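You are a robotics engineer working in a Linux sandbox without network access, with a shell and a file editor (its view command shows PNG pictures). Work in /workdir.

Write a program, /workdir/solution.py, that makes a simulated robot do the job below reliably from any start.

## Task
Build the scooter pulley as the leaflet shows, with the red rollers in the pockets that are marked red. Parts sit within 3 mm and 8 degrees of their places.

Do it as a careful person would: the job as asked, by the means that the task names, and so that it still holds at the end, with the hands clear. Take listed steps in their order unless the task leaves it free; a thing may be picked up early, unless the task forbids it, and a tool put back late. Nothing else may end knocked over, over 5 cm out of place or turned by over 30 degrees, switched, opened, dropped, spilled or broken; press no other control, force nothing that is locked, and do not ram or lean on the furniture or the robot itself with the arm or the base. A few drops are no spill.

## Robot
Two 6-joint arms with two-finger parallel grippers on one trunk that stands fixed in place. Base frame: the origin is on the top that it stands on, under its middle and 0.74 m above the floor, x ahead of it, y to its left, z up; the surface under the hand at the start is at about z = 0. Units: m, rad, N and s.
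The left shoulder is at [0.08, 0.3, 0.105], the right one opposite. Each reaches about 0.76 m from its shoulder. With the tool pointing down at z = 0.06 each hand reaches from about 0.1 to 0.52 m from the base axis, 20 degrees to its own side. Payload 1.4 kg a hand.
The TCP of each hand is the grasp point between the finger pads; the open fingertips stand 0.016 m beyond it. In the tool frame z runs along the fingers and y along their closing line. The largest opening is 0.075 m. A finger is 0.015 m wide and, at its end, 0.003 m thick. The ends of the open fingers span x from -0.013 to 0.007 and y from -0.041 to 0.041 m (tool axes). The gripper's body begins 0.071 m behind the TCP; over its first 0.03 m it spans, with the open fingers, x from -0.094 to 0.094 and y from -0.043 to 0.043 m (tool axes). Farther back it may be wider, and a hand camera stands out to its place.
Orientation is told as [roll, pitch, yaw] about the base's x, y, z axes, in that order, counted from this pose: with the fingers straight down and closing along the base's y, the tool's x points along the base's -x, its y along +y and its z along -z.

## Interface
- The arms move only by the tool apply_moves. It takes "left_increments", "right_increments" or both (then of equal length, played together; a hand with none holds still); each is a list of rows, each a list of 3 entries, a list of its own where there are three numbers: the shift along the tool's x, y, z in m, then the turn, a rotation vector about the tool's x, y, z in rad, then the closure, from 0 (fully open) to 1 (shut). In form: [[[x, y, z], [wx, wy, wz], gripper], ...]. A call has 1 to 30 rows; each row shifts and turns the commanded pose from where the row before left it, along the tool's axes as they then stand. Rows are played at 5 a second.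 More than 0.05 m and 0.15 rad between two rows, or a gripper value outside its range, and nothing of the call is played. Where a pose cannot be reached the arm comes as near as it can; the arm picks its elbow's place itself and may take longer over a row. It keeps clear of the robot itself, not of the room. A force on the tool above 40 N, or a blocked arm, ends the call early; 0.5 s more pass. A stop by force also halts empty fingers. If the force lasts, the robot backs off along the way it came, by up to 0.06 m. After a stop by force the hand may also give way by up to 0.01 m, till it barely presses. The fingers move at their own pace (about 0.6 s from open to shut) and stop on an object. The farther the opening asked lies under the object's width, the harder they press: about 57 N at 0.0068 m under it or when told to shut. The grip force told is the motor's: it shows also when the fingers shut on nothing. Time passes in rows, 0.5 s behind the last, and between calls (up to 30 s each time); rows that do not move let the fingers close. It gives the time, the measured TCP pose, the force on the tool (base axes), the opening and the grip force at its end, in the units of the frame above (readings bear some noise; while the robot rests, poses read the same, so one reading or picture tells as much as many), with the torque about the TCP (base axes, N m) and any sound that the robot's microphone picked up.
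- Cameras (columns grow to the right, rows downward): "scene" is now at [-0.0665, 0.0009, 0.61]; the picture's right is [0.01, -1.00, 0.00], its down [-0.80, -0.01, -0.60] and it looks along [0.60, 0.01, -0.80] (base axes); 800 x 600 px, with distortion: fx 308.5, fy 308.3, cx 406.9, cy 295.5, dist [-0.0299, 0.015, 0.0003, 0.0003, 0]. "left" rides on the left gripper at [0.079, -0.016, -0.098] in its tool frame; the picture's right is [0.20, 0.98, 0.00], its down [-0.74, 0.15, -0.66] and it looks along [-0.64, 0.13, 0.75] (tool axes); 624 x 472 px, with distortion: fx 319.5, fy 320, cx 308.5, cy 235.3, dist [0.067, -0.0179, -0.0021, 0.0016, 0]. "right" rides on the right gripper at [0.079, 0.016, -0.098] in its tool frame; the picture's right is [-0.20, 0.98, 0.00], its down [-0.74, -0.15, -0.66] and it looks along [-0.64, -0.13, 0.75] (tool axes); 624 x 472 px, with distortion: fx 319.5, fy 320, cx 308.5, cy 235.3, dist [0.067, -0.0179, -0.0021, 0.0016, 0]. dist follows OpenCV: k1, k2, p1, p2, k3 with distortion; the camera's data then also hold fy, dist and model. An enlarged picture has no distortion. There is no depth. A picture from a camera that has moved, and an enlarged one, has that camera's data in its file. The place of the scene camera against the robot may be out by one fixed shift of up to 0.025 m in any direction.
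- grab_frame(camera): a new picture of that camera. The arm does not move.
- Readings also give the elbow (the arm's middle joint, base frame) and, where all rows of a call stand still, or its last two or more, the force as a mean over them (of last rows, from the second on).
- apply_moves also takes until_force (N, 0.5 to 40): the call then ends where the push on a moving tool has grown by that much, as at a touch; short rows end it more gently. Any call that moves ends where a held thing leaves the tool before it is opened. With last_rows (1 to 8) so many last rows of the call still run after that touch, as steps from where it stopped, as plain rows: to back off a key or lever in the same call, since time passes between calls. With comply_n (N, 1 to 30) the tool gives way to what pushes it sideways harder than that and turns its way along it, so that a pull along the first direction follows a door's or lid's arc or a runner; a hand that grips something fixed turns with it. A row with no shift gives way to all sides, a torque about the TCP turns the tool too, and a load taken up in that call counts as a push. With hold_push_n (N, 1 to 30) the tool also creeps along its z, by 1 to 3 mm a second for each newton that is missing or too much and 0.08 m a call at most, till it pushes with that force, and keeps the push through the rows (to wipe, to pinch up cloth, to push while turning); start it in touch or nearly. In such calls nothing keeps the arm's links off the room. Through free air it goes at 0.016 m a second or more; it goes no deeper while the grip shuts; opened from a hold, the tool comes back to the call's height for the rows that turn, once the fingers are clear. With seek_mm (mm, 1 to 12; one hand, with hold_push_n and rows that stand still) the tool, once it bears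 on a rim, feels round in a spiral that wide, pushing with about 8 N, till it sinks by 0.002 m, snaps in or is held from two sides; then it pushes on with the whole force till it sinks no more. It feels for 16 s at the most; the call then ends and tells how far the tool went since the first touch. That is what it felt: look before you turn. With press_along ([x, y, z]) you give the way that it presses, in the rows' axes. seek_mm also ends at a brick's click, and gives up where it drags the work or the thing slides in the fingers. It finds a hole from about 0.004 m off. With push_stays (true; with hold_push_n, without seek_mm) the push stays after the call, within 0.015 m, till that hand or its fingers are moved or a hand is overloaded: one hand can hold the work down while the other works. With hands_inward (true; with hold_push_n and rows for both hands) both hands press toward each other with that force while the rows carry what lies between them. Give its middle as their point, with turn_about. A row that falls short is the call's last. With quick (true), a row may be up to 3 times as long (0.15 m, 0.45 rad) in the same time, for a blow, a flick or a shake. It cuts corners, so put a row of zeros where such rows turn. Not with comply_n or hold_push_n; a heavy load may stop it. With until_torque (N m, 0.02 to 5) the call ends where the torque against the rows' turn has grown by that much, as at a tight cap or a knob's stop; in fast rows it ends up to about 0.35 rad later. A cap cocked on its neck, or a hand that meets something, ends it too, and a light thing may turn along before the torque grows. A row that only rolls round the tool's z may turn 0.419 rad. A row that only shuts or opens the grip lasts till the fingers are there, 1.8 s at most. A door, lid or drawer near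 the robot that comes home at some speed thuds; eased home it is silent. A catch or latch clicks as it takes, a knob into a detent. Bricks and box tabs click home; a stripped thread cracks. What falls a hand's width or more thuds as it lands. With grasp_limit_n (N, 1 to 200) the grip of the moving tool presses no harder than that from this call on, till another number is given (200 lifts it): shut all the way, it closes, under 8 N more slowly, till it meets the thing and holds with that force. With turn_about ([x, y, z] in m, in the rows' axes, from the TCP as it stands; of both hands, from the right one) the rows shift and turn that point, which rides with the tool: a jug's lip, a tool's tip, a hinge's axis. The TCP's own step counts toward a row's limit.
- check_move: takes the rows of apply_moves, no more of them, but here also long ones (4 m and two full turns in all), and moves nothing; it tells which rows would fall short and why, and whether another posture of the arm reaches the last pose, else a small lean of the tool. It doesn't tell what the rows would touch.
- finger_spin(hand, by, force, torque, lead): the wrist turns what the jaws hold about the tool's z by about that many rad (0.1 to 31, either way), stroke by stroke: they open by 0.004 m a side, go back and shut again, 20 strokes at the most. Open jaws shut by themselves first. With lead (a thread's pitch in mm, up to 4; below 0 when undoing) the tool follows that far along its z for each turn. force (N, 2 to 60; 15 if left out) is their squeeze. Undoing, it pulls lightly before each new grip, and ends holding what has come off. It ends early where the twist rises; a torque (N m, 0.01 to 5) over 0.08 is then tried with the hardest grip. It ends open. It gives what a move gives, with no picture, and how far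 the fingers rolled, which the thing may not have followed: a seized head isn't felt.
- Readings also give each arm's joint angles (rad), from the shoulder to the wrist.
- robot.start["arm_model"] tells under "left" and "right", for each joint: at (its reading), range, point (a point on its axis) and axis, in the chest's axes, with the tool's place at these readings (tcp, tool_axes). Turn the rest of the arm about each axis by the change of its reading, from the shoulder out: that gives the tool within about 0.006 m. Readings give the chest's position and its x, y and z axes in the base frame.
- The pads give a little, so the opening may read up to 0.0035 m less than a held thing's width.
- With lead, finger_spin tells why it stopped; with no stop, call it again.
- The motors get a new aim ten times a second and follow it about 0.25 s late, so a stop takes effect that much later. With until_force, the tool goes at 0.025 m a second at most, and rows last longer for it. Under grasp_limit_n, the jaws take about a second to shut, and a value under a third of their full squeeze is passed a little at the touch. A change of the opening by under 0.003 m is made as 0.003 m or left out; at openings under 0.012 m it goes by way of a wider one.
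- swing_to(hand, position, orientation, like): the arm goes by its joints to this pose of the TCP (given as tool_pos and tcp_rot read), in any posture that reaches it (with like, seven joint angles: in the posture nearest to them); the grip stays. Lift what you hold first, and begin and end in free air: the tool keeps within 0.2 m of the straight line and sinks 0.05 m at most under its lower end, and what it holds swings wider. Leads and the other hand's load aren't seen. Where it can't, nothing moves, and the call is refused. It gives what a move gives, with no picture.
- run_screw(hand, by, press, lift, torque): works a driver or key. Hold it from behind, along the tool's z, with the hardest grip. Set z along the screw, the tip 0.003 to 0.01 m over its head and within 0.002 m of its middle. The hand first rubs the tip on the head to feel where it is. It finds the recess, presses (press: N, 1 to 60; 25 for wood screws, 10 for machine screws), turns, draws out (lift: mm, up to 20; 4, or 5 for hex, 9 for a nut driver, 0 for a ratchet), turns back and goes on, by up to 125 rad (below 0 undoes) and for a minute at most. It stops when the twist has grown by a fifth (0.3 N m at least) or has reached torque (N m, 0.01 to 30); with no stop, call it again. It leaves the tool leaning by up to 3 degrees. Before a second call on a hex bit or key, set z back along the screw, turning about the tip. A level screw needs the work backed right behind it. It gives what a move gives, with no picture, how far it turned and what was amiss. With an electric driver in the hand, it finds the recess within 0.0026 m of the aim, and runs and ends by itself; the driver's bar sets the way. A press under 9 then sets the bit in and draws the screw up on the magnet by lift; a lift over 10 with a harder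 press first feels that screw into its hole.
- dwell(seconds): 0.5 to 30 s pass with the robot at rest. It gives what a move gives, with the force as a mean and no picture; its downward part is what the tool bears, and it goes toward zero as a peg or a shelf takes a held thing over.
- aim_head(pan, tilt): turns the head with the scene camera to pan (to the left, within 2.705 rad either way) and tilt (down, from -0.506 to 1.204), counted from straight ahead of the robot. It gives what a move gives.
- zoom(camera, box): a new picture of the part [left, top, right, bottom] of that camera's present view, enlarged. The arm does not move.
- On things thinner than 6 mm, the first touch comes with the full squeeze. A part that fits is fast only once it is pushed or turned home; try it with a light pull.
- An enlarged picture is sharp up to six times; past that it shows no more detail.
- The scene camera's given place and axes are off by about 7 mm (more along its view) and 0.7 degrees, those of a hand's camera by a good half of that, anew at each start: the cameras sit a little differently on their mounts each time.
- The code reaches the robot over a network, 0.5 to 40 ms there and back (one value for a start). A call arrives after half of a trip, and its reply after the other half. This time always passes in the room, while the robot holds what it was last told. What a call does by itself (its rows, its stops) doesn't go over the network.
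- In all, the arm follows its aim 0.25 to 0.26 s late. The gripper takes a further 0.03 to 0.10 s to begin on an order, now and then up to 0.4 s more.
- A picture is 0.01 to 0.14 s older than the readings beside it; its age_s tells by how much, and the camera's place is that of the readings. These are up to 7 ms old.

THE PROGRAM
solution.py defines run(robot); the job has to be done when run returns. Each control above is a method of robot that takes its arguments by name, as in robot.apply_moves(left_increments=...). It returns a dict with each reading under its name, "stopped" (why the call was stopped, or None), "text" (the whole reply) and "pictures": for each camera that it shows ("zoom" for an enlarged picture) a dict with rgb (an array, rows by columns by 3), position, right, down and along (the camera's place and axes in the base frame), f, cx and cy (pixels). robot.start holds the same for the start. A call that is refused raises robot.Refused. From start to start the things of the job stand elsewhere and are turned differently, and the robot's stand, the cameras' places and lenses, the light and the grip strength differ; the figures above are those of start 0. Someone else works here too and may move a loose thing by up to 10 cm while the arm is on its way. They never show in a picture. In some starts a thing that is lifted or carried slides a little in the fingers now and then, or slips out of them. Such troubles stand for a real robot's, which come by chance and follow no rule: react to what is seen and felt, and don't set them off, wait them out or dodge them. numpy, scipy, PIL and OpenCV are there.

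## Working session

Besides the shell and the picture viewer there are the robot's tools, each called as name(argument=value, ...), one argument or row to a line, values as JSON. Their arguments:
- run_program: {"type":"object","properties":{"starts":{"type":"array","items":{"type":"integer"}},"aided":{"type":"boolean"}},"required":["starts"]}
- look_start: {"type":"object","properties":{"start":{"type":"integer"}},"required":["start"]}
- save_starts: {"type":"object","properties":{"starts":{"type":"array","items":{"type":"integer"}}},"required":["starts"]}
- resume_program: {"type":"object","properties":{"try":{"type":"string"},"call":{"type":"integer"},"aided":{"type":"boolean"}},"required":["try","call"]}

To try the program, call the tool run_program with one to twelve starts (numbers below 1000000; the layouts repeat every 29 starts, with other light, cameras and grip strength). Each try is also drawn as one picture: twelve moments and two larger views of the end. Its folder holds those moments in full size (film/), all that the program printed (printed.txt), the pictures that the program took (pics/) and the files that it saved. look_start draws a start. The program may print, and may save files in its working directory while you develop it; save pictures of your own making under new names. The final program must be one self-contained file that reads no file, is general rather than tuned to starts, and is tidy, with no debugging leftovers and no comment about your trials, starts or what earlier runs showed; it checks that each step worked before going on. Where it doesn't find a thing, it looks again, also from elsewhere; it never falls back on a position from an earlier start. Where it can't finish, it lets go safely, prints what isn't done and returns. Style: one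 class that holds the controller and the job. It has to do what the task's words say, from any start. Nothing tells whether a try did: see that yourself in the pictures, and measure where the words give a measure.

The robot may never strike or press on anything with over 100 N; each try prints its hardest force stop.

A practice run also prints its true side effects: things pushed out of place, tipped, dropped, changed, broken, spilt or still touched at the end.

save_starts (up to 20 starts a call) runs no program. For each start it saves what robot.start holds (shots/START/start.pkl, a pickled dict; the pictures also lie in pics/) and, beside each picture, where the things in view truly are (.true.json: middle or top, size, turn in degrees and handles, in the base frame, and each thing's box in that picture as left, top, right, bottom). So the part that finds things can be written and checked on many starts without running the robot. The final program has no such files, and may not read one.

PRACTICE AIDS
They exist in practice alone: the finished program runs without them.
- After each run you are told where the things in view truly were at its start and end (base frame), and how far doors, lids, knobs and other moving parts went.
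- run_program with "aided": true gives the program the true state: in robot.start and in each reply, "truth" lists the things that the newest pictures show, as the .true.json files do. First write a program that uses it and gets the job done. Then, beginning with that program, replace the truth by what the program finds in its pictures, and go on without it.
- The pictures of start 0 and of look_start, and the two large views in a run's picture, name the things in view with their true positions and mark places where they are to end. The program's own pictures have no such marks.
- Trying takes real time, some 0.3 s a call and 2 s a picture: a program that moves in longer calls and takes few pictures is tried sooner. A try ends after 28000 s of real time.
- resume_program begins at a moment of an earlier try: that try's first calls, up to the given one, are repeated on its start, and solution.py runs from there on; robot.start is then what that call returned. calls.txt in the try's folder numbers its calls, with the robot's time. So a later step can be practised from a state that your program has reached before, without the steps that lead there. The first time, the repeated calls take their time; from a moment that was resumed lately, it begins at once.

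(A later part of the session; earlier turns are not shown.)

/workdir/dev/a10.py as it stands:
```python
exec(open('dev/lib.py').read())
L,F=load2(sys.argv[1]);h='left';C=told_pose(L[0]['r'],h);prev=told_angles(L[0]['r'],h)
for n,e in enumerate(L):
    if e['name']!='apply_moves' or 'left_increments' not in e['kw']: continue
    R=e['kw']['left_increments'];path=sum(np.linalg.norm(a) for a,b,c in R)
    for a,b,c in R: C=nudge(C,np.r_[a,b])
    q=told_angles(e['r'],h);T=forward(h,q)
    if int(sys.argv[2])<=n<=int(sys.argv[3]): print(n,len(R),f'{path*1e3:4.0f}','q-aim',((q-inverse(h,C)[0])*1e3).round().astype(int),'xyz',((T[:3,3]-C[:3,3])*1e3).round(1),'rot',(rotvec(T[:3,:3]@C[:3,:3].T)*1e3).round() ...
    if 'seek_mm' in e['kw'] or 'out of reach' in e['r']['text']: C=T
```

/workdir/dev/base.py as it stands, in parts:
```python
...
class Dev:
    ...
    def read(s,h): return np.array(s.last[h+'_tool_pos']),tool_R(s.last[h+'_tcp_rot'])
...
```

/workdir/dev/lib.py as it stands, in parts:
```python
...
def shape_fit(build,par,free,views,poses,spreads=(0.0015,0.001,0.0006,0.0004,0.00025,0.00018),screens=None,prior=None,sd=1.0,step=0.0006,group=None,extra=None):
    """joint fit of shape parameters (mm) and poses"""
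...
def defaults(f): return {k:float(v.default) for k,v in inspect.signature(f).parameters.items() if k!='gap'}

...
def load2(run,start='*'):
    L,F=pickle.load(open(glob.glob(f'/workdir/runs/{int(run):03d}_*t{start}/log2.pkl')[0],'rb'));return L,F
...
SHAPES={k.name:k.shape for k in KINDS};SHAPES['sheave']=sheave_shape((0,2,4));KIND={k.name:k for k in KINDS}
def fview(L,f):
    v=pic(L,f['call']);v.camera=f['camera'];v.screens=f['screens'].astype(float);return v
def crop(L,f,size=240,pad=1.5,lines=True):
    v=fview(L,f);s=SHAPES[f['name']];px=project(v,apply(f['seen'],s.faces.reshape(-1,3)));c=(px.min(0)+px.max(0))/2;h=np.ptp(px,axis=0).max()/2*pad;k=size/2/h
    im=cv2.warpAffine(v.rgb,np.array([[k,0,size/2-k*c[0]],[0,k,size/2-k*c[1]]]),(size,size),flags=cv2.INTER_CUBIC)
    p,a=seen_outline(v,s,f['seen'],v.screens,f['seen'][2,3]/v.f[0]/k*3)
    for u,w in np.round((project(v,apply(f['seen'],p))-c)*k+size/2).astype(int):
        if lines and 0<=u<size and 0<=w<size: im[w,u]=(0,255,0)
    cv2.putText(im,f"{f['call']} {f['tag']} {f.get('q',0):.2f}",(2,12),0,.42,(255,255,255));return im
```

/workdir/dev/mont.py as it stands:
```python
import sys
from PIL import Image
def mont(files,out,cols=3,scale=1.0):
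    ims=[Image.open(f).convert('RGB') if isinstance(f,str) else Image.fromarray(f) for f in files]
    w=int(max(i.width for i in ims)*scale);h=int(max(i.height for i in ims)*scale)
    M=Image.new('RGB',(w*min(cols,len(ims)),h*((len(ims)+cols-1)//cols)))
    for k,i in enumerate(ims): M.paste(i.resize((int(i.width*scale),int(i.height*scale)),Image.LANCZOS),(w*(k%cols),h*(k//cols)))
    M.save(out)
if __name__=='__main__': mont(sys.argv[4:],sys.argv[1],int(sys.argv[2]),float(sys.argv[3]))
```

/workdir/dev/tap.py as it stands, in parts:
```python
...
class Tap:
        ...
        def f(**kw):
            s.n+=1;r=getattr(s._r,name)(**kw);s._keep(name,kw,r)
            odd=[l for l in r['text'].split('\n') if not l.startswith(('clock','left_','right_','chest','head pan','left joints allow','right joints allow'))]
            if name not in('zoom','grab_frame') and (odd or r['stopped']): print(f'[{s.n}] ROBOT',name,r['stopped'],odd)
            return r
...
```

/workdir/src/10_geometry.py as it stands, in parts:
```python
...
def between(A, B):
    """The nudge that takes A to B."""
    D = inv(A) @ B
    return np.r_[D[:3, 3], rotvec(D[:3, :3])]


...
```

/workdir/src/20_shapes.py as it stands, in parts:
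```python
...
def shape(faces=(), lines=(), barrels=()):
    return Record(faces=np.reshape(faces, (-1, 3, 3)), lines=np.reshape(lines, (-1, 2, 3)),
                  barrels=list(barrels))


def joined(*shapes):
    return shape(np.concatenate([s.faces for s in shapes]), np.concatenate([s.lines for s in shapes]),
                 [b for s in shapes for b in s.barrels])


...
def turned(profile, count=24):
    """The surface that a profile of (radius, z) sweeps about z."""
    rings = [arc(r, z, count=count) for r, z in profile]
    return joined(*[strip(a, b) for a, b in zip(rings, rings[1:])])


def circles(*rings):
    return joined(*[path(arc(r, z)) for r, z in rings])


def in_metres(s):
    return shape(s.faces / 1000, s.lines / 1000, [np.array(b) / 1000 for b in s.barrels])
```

View /workdir/pics/m1.png

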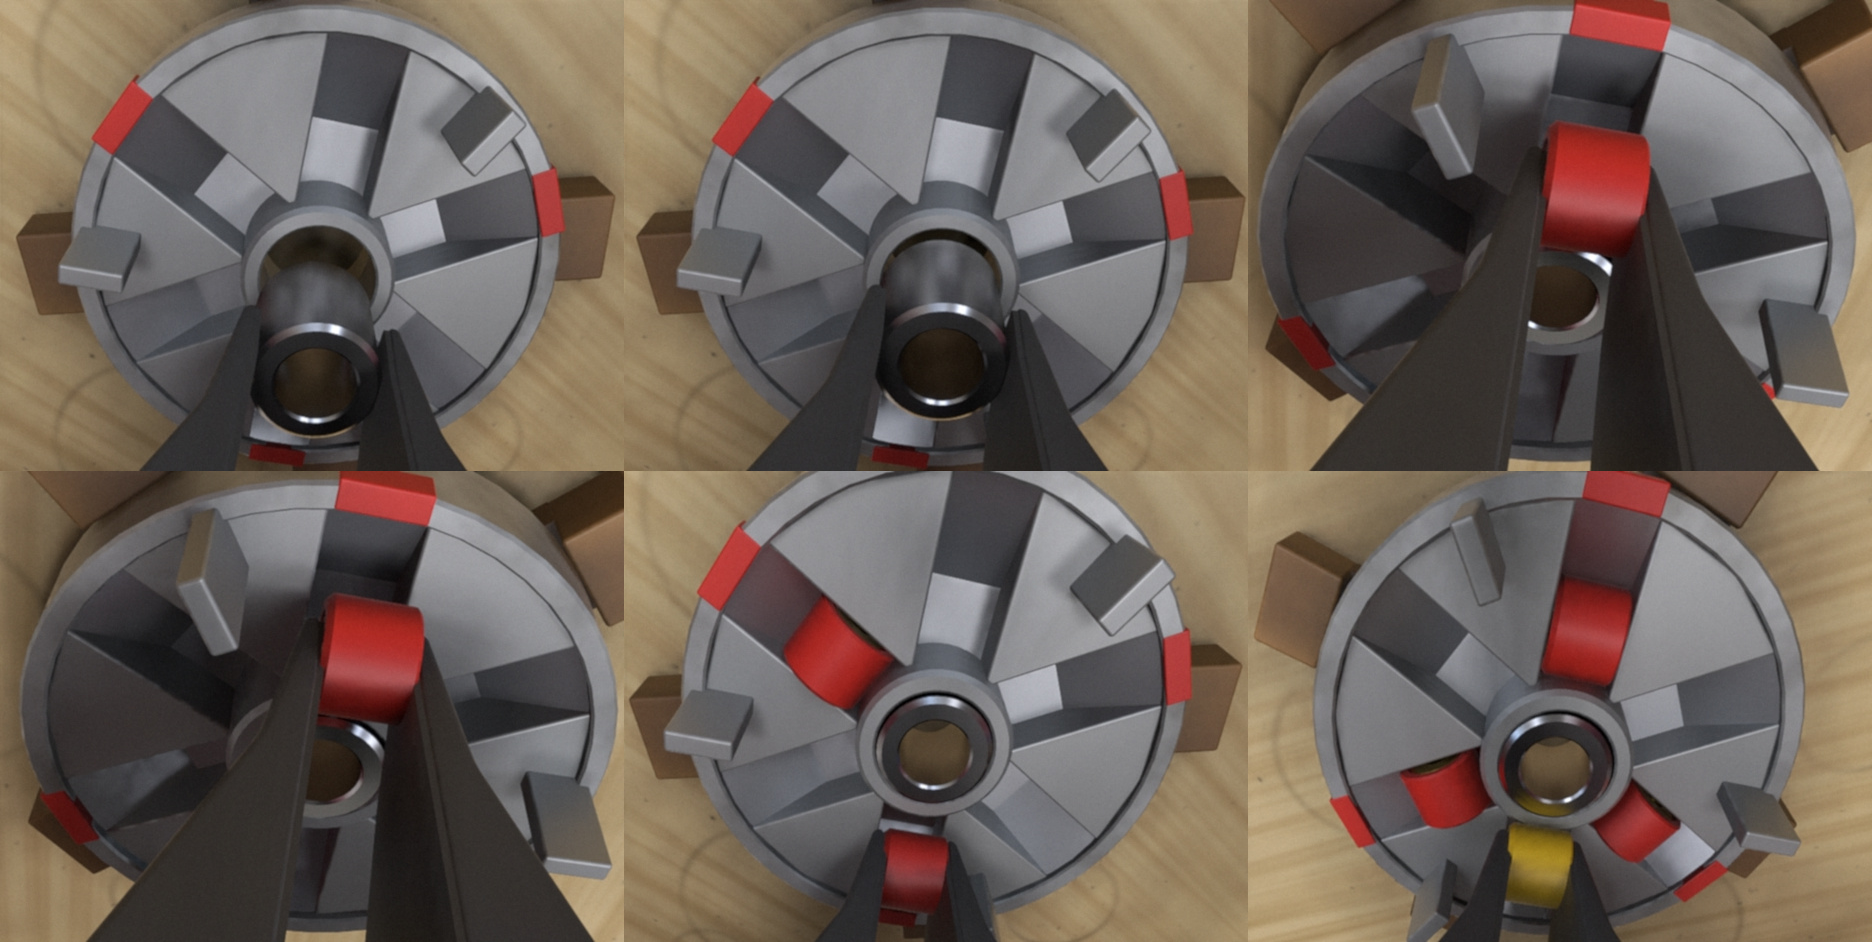

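```bash
cd /workdir && python - <<'E'
exec(open('dev/lib.py').read())
L,F=load2(12)
fs=[f for f in F if f['name']=='boss']
print([(f['call'],round(f['q'],2)) for f in fs])
fs=[fs[i] for i in (0,2,3)]
mont([crop(L,f,500,1.15,False) for f in fs]+[crop(L,f,500,1.15) for f in fs],'/workdir/pics/m1.png',3)
for r in (9,10,11):
    L,F=load2(r);print(r,[(f['call'],round(f['q'],2)) for f in F if f['name']=='boss'])
E
```

```text
[(22, 0.79), (22, 0.79), (29, 0.7), (32, 0.7), (34, 0.66)]
9 []
10 [(22, 0.79), (22, 0.79), (27, 0.74), (27, 0.74), (28, 0.73), (28, 0.73), (33, 0.71), (33, 0.71), (35, 0.72), (35, 0.72), (37, 0.72), (37, 0.72), (39, 0.72), (39, 0.72), (41, 0.72), (41, 0.72), (43, 0.71), (43, 0.71), (45, 0.72), (45, 0.72), (47, 0.72), (47, 0.72), (49, 0.72), (49, 0.72), (51, 0.72), (51, 0.72), (53, 0.72), (53, 0.72), (55, 0.72), (55, 0.72), (57, 0.74), (57, 0.74), (59, 0.74), (59, 0.74), (61, 0.72), (61, 0.72), (63, 0.71), (63, 0.71), (65, 0.74), (65, 0.74), (67, 0.72), (67, 0.72), (69, 0.74), (69, 0.74), (71, 0.74), (71, 0.74), (73, 0.74), (73, 0.74), (75, 0.75), (75, 0.75), (77, 0.73), (77, 0.73), (79, 0.73), (79, 0.73), (81, 0.75), (81, 0.75), (83, 0.74), (83, 0.74), (85, 0.74), (85, 0.74), (87, 0.73), (87, 0.73), (89, 0.74), (89, 0.74), (91, 0.73), (91, 0.73), (93, 0.74), (93, 0.74), (95, 0.72), (95, 0.72), (97, 0.73), (97, 0.73), (99, 0.75), (99, 0.75), (101, 0.74), (101, 0.74), (103, 0.73), (103, 0.73), (105, 0.74), (105, 0.74), (107, 0.74), (107, 0.74), (109, 0.71), (109, 0.71), (111, 0.71), (111, 0.71), (113, 0.74), (113, 0.74), (115, 0.75), (115, 0.75), (117, 0.75), (117, 0.75), (119, 0.74), (119, 0.74), (121, 0.75), (121, 0.75), (123, 0.76), (123, 0.76), (125, 0.74), (125, 0.74), (127, 0.74), (127, 0.74), (129, 0.74), (129, 0.74), (131, 0.75), (131, 0.75), (133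, 0.74), (133, 0.74), (135, 0.74), (135, 0.74), (137, 0.75), (137, 0.75), (139, 0.74), (139, 0.74), (141, 0.75), (141, 0.75), (143, 0.74), (143, 0.74), (145, 0.73), (145, 0.73), (147, 0.74), (147, 0.74), (149, 0.74), (149, 0.74), (151, 0.75), (151, 0.75), (153, 0.75), (153, 0.75), (155, 0.73), (155, 0.73), (157, 0.75), (157, 0.75), (159, 0.74), (159, 0.74), (163, 0.74), (163, 0.74)]Traceback (most recent call last):
  File "<stdin>", line 8, in <module>
KeyError: 'name'
```

View /workdir/pics/m1.png

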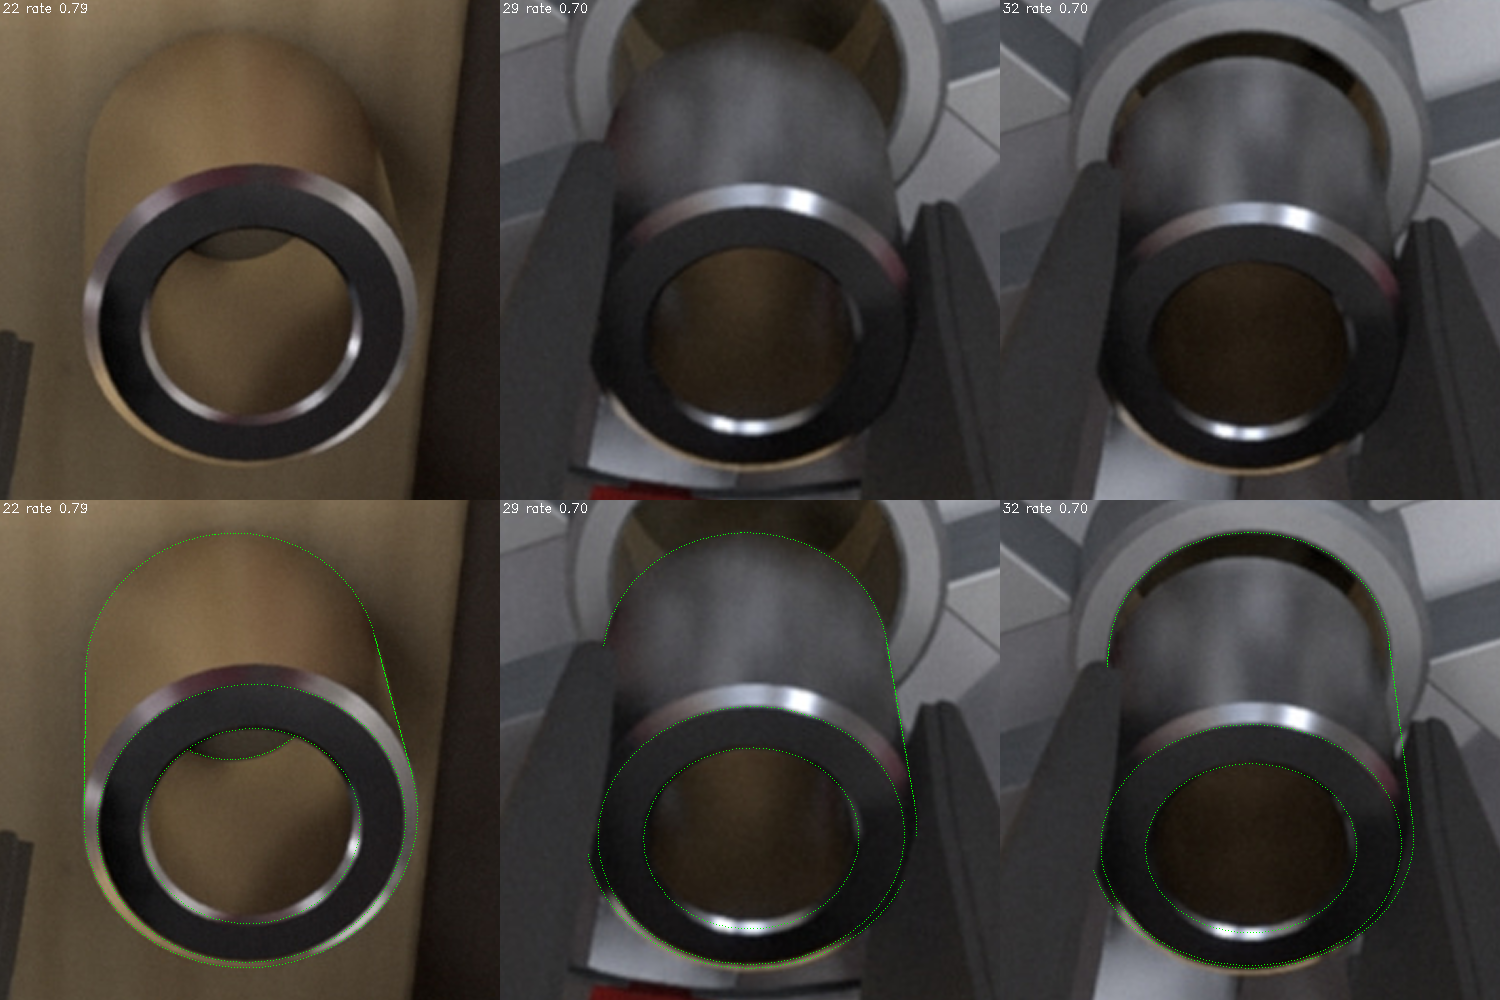

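```bash
cd /workdir && python - <<'E'
exec(open('dev/lib.py').read())
def bs(ri=7.0,rc=7.76,ro=11.04,zi=13.2,zo=13.1):
    profile = [(ri,-zi),(rc, -14), (ro, -14), (12, -zo), (12, zo), (ro, 14), (rc, 14),(ri,zi)]
    return in_metres(joined(turned(profile + profile[:1], 32), circles(*profile), shape(barrels=[profile[3:5]])))
views=[];poses=[];scr=[]
for r,calls in ((12,(22,29)),(10,(27,57,121,163)),(11,range(200))):
    L,F=load2(r);seen=set()
    for f in F:
        if f.get('name')=='boss' and f['call'] in calls and f['call'] not in seen and len(seen)<5:
            seen.add(f['call']);v=fview(L,f);views.append(v);poses.append(f['seen']);scr.append(v.screens)
    print(r,seen)
_h=hidden
def hidden(p,f,slack=0.00015): return _h(p,f,slack)
par,P=shape_fit(bs,defaults(bs),['ri','rc','ro','zi','zo'],views,poses,spreads=(.0005,.0003,.0002,.00015),screens=scr,sd=.3)
for a,b in zip(poses,P): print(between(a,b)*np.array([1e3]*3+[57.3]*3))
E
```

```text
12 {29, 22}
10 {57, 27, 163, 121}
11 set()
ri=7.40(0.02), rc=8.05(0.02), ro=10.99(0.02), zi=13.34(0.04), zo=12.52(0.04) share 0.691 rms px 0.59
[ 0.0623  0.1378 -0.1974  0.7586 -0.4306  1.5501]
[0.1362 0.4346 0.6613 0.4519 0.0287 0.5368]
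[ 0.1445  0.2546  0.2368  0.3244 -0.1518 -2.7107]
[ 0.1137  0.1956  0.0153  0.4026 -0.3477 -0.3316]
[ 0.0495  0.0556 -0.3077  0.5883 -0.2146  0.0442]
[ 0.1291  0.1981  0.1522  0.4707  0.0199 -3.2294]
```

```bash
cd /workdir && cat > /tmp/b.py <<'E'
exec(open('dev/lib.py').read())
def bs(ri=7.4,rc=8.05,ro=11.0,zi=13.4,zo=12.5,h=14.):
    profile = [(ri,-zi+14-h),(rc, -h), (ro, -h), (12, -zo+14-h), (12, zo), (ro, 14), (rc, 14),(ri,zi)]
    return in_metres(joined(turned(profile + profile[:1], 32), circles(*profile), shape(barrels=[profile[3:5]])))
views=[];poses=[];scr=[];fs=[]
for r,calls in ((12,(22,29)),(10,(27,57,121,163))):
    L,F=load2(r);seen=set()
    for f in F:
        if f.get('name')=='boss' and f['call'] in calls and f['call'] not in seen and len(seen)<5:
            seen.add(f['call']);v=fview(L,f);views.append(v);poses.append(f['seen']);scr.append(v.screens);fs.append((L,f))
_h=hidden
def hidden(p,f,slack=0.00015): return _h(p,f,slack)
par,P=shape_fit(bs,defaults(bs),['ri','rc','ro','zi','zo','h'],views,poses,spreads=(.0005,.0003,.0002,.00015,.0001),screens=scr,sd=.3)
for a,b in zip(poses,P): print(between(a,b)*np.array([1e3]*3+[57.3]*3))
SHAPES['boss']=bs(**par)
mont([crop(L,{**f,'seen':p},500,1.15) for (L,f),p in zip(fs[:3],P)],'/workdir/pics/m1.png',3)
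E
python /tmp/b.py
```

```text
ri=7.41(0.02), rc=8.06(0.02), ro=10.99(0.02), zi=13.35(0.04), zo=12.45(0.04), h=14.60(0.15) share 0.665 rms px 0.53
[ 0.0154 -0.0762 -0.4794  0.4368 -0.3362  0.492 ]
[ 0.0704  0.1479  0.3284  0.153   0.132  -0.8472]
[ 0.0335  0.0354 -0.0382  0.0069 -0.0168 -2.6995]
[-0.0273 -0.0456 -0.3313  0.1697 -0.1974  0.333 ]
[-0.0734 -0.1661 -0.5966  0.3005 -0.0756 -1.6446]
[ 0.0139 -0.0191 -0.112   0.1615  0.1334 -2.1381]
```

View /workdir/pics/m1.png

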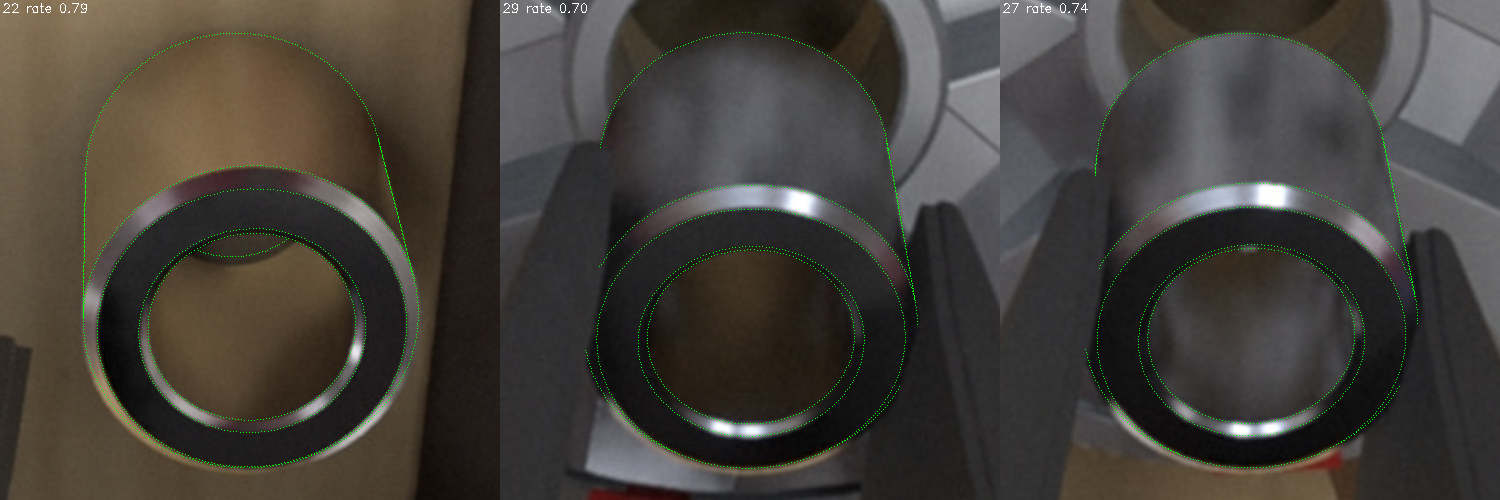

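```bash
cd /workdir && cat dev/e7.py dev/e8.py; sed -n '1,200p' runs/010*/printed.txt | cut -c1-150 | awk 'NR%2==0' | head -40; echo; cat runs/011*/printed.txt | cut -c1-160 | head -30
```

```text
def job(robot):
    b=PulleyBuilder(robot);b.find_sheave();b.survey();say([(p.kind.name[:3],round(float(p.quality),2)) for p in b.lying])
    arm=b.plan(BOSS,b.arms,[p for p in b.lying if p.kind is BOSS]).arm;b.calibrate(arm);say('lag',arm.lag*1e3,'bias',arm.bias*1e3)
    plan=b.plan(BOSS,b.arms,[p for p in b.lying if p.kind is BOSS]);say(plan.cost,b.pick(plan),b.gap(arm),b.state['left_grasp_force'],between(inv(arm.held.grasp),arm.held.T)*1e3)
    seat=b.open_seats[0];G=inv(arm.held.T)[None]
    c=b.place_costs(arm,BOSS,[seat],G,.024)[0,0];k=np.argmin(c);say(c[k])
    def goal(h): return angles_for(arm,b.place_poses(BOSS,[seat],inv(arm.held.T)[None],lambda s:s.entry+h)[0,0,k])[0]
    hl=b.hand_look
    def hand_look(*a): b.v=hl(*a);return b.v
    b.hand_look=hand_look
    def look(tag):
        fs,fp=b.look_in_hand(arm);note(tag,b.v,'sheave',fs.seen,q=fs.share,aim=b.aim(arm),angles=b.angles(arm),eye=arm.eye,errors=arm.errors);note(tag,b.v,'boss',fp.seen,q=fp.quality)
        T=inv(fs.seen)@fp.seen;return T[:3,3]*1e3
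    b.travel(arm,goal(.025));say(look('first'));say(look('first'),between(inv(arm.held.grasp),arm.held.T)*1e3)
    q=goal(.022);b.land(arm,q);say(q,'lag',arm.lag*1e3,'bias',arm.bias*1e3)
    rng=np.random.default_rng(1);E=np.eye(6);vert=lifted('left',q,.012)-q
    three=[.5,1,1,.66,.33,0,0];one=[1,1,1,0,0];two=[1,1,1,.5,0,0]
    for tag,back,prof in (('all3',-.035*np.array([1,1,1,-1,1,1]),three),('vert',vert-.02*E[0],three),('a1',-.015*E[0],two),('a3_3',-.035*E[2],three),('a3_1',-.035*E[2],one),('a4_3',-.035*E[3],three),('a4_1',-.035*E[3],one),('a5_2',-.035*E[4],two)):
        out=[]
        for n in range(8):
            g=q+rng.normal(size=6)*.002*(np.abs(back)>1e-4)
            b.play(arm,g+np.array(prof)[:,None]*back)
            out.append(look(tag)-(inv(b.sheave)[:3,:3]@(tool_at(arm,g)@arm.held.T)[:3,3])*1e3)
        say(tag,np.std(out,0))
    b.land(arm,goal(.008));say(look('end'))
def run(robot): tapped(robot,job)
def job(robot):
    b=PulleyBuilder(robot);arm=b.arms[0];q=np.array([-0.65,0.57,-0.35,-0.13,0,0.22]);b.travel(arm,q);E=np.eye(6)
    def rec(tag): FITS.append(dict(tag=tag,n=len(LOG)-1,aim=b.aim(arm)))
    three=[.5,1,1,.66,.33,0,0];two=[1,1,1,.5,0,0];sg=np.array([1,1,1,-1,1,1])
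    for tag,back,prof,n in (('a1',-.015*E[0],two,40),('still',0*E[0],two,12),('a1big',-.1*E[0],two,30),('a6',-.03*E[5],two,20),('all3',-.035*sg,three,30),('all3n',.035*sg,three,20),('a2',-.04*E[1],two,30)):
        for k in range(n): b.play(arm,q+np.array(prof)[:,None]*back);rec(tag)
    def swing(a):
        T=forward('left',a);b.state=robot.swing_to(hand='left',position=T[:3,3].tolist(),orientation=Rotation.from_matrix(T[:3,:3]@TOOL[:3,:3].T).as_euler('xyz').tolist());arm.command=T
    for k in range(16): swing(q-.04*sg);swing(q);rec('swing')
    for k in range(16): b.play(arm,q+np.array(three)[:,None]*-.035*sg);rec('all3b')
def run(robot): tapped(robot,job)
[20] lag [ 2.   11.06  9.81  9.99  9.    8.  ] bias [ 0.    0.16  2.04 -2.49  0.    0.  ]
[24] 0.01
[28] [-2.88 -1.33 62.57] [ 0.54  0.57  0.67 13.31 -8.19 -0.48]
[47] all3 [0.78 0.6  0.8 ]
[79] a1 [0.83 0.82 1.88]
[111] a3_1 [0.7  0.69 1.42]
[143] a4_1 [0.51 0.16 0.24]
[163] [-0.    0.35 49.21]
```

```bash
cd /workdir && python dev/a10.py 11 0 60 | cut -c1-140 | head -50; grep -n swing runs/011*/calls.txt | head -4 | cut -c1-200
```

```text
1 12  252 q-aim [  4 -12 -17  13  -7   0] xyz [ 0.9 -0.4  8. ] rot [-15  -8   5] F [0.0, 0.2, 1.1] 
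2 6   13 q-aim [-3 -1 -8  6 -4  0] xyz [-0.8 -1.5  2.2] rot [-5  0 -3] F [0.2, 0.3, -0.6] 
3 6   11 q-aim [-3 -1 -8  6 -4  0] xyz [-0.8 -1.5  2.2] rot [-5  0 -3] F [-0.1, -0.3, -0.7] 
4 6   11 q-aim [-3 -1 -8  6 -4  0] xyz [-0.8 -1.5  2.2] rot [-5  0 -3] F [-1.4, 0.8, 0.4] 
5 6   11 q-aim [-6 -1 -8  8 -4  0] xyz [-1.8 -2.1  2.4] rot [-3  2 -6] F [0.5, -0.2, 0.8] 
6 6   11 q-aim [-3 -1 -5  2 -5  0] xyz [-0.7 -1.8  1.4] rot [-6  0 -3] F [1.3, 0.1, 0.7] 
7 6   11 q-aim [-1 -1 -5  2 -5 -2] xyz [-0.2 -1.2  1.4] rot [-6  0 -3] F [0.7, -1.5, 0.8] 
8 6   11 q-aim [-3 -1 -5  2 -4 -2] xyz [-0.5 -1.6  1.4] rot [-5  0 -5] F [0.2, -1.1, -0.3] 
9 6   11 q-aim [-1 -1  6 -3 -4 -2] xyz [-1.2 -0.2 -1. ] rot [-2  4 -3] F [0.9, -1.6, 1.6] 
10 6   11 q-aim [-3 -1  6 -3 -4 -2] xyz [-1.6 -0.8 -1. ] rot [-2  4 -5] F [-0.1, -0.9, -0.3] 
11 6   11 q-aim [-1 -1  6 -5 -4 -2] xyz [-0.8 -0.5 -1.1] rot [-3  3 -3] F [0.3, -1.2, 1.0] 
12 6   11 q-aim [-1 -1  6 -3 -5 -2] xyz [-1.3 -0.4 -1. ] rot [-2  5 -3] F [0.0, -0.1, 0.1] 
13 6   11 q-aim [-3 -1 13 -8 -4 -2] xyz [-2.  -0.5 -2.6] rot [ 0  6 -5] F [1.1, -0.4, -0.2] 
14 6   11 q-aim [-3 -1 15 -8 -4 -2] xyz [-2.3 -0.2 -3. ] rot [ 1  7 -5] F [0.5, -0.7, 0.4] 
15 6   11 q-aim [-3 -1 13 -6 -4 -2] xyz [-2.3 -0.2 -2.5] rot [ 1  7 -5] F [-1.4, 0.3, -0.5] 
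16 6   11 q-aim [-1 -1 13 -5 -4 -2] xyz [-2.1  0.5 -2.4] rot [ 1  8 -3] F [0.6, 0.5, -0.3] 
17 6   11 q-aim [-1 -1 13 -5 -4 -2] xyz [-2.1  0.5 -2.4] rot [ 1  8 -3] F [-1.6, 0.1, -1.2] 
18 6   11 q-aim [-3 -1 13 -5 -4 -2] xyz [-2.5 -0.1 -2.4] rot [ 1  8 -5] F [0.3, -0.4, 0.1] 
19 6   11 q-aim [-1 -1 13 -5 -4 -2] xyz [-2.1  0.5 -2.4] rot [ 1  8 -3] F [0.1, -1.1, 0.0] 
20 6   11 q-aim [-1 -1 13 -5 -4 -2] xyz [-2.1  0.5 -2.4] rot [ 1  8 -3] F [0.1, -0.6, 0.2] 
21 6   11 q-aim [-1 -1 13 -5 -4 -2] xyz [-2.1  0.5 -2.4] rot [ 1  8 -3] F [-0.2, -0.4, -1.0] 
22 6   11 q-aim [ 1 -1 13 -5 -4 -4] xyz [-1.6  1.1 -2.4] rot [ 1  8 -3] F [-1.4, 0.3, -0.5] 
23 6   11 q-aim [ 1 -1 13 -5 -4 -2] xyz [-1.7  1.  -2.4] rot [ 1  8 -1] F [0.1, -1.4, 0.9] 
24 6   11 q-aim [ 1 -1 13 -5 -4 -4] xyz [-1.6  1.1 -2.4] rot [ 1  8 -3] F [1.3, -0.8, 0.2] 
25 6   11 q-aim [ 1 -1 13 -5 -4 -2] xyz [-1.7  1.  -2.4] rot [ 1  8 -1] F [0.1, -0.9, -0.4] 
26 6   11 q-aim [ 1 -1 13 -5 -4 -4] xyz [-1.6  1.1 -2.4] rot [ 1  8 -3] F [0.5, -0.7, 0.2] 
27 6   11 q-aim [ 2 -1 13 -5 -4 -5] xyz [-1.4  1.4 -2.4] rot [ 1  8 -3] F [0.8, 0.1, 0.3] 
28 6   11 q-aim [ 1 -1 13 -5 -4 -5] xyz [-1.6  1.1 -2.4] rot [ 1  8 -4] F [-0.4, -0.3, -0.6] 
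29 6   11 q-aim [ 1 -1 13 -5 -4 -5] xyz [-1.6  1.1 -2.4] rot [ 1  8 -4] F [-0.2, -0.3, 0.8] 
30 6   11 q-aim [ 1 -1 13 -6 -4 -5] xyz [-1.4  1.  -2.5] rot [ 0  8 -4] F [2.2, -1.7, 0.3] 
31 6   11 q-aim [ 1 -1 15 -6 -4 -5] xyz [-1.8  1.3 -2.8] rot [ 2  9 -4] F [0.9, -0.9, 0.3] 
32 6   11 q-aim [ 1 -1 15 -5 -4 -5] xyz [-2.   1.4 -2.8] rot [ 2 10 -4] F [0.6, -0.3, 0.1] 
33 6   11 q-aim [ 1 -1 15 -5 -4 -5] xyz [-2.   1.4 -2.8] rot [ 2 10 -4] F [-0.3, -0.4, 0.4] 
34 6   11 q-aim [ 1 -1 15 -3 -4 -5] xyz [-2.3  1.7 -2.6] rot [ 4 12 -4] F [-1.0, 0.3, -0.6] 
35 6   11 q-aim [ 1 -1 15 -3 -4 -5] xyz [-2.3  1.7 -2.6] rot [ 4 12 -4] F [0.5, -0.4, 1.0] 
36 6   11 q-aim [ 1 -1 15 -3 -4 -5] xyz [-2.3  1.7 -2.6] rot [ 4 12 -4] F [-0.5, -0.9, 0.7] 
37 6   11 q-aim [ 1 -1 15 -3 -4 -5] xyz [-2.3  1.7 -2.6] rot [ 4 12 -4] F [0.7, 0.6, 0.8] 
38 6   11 q-aim [ 1 -1 15 -3 -4 -5] xyz [-2.3  1.7 -2.6] rot [ 4 12 -4] F [0.9, -0.4, -1.2] 
39 6   11 q-aim [ 2 -1 15 -3 -4 -5] xyz [-2.1  2.  -2.6] rot [ 3 12 -3] F [0.7, -0.2, 0.2] 
40 6   11 q-aim [ 1 -1 16 -5 -4 -5] xyz [-2.2  1.6 -3. ] rot [ 3 11 -4] F [1.5, -0.8, 0.1] 
41 6   11 q-aim [ 1 -1 16 -3 -4 -5] xyz [-2.5  1.8 -2.8] rot [ 4 12 -4] F [0.7, -1.1, -0.1] 
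42 6    0 q-aim [ 1 -1 16 -3 -4 -5] xyz [-2.5  1.8 -2.8] rot [ 4 12 -4] F [0.1, -0.4, 0.2] 
43 6    0 q-aim [ 1 -1 16 -3 -4 -5] xyz [-2.5  1.8 -2.8] rot [ 4 12 -4] F [0.4, -0.3, -0.2] 
44 6    0 q-aim [ 1 -1 16 -3 -4 -5] xyz [-2.5  1.8 -2.8] rot [ 4 12 -4] F [0.8, -0.8, -0.6] 
45 6    0 q-aim [ 1 -1 16 -3 -4 -5] xyz [-2.5  1.8 -2.8] rot [ 4 12 -4] F [0.5, -1.0, -0.4] 
46 6    0 q-aim [ 1 -1 16 -3 -4 -5] xyz [-2.5  1.8 -2.8] rot [ 4 12 -4] F [0.3, -0.9, -0.3] 
47 6    0 q-aim [ 1 -1 16 -3 -4 -5] xyz [-2.5  1.8 -2.8] rot [ 4 12 -4] F [1.9, -1.1, 0.0] 
48 6    0 q-aim [ 1 -1 16 -3 -4 -5] xyz [-2.5  1.8 -2.8] rot [ 4 12 -4] F [0.7, -1.3, 0.1] 
49 6    0 q-aim [ 1 -1 16 -3 -4 -5] xyz [-2.5  1.8 -2.8] rot [ 4 12 -4] F [0.4, -0.6, -0.4] 
50 6    0 q-aim [ 1 -1 16 -3 -4 -5] xyz [-2.5  1.8 -2.8] rot [ 4 12 -4] F [1.2, -0.8, -0.4] 
184:184 332.2 s swing_to
185:185 333.0 s swing_to
186:186 333.8 s swing_to
187:187 334.5 s swing_to
```

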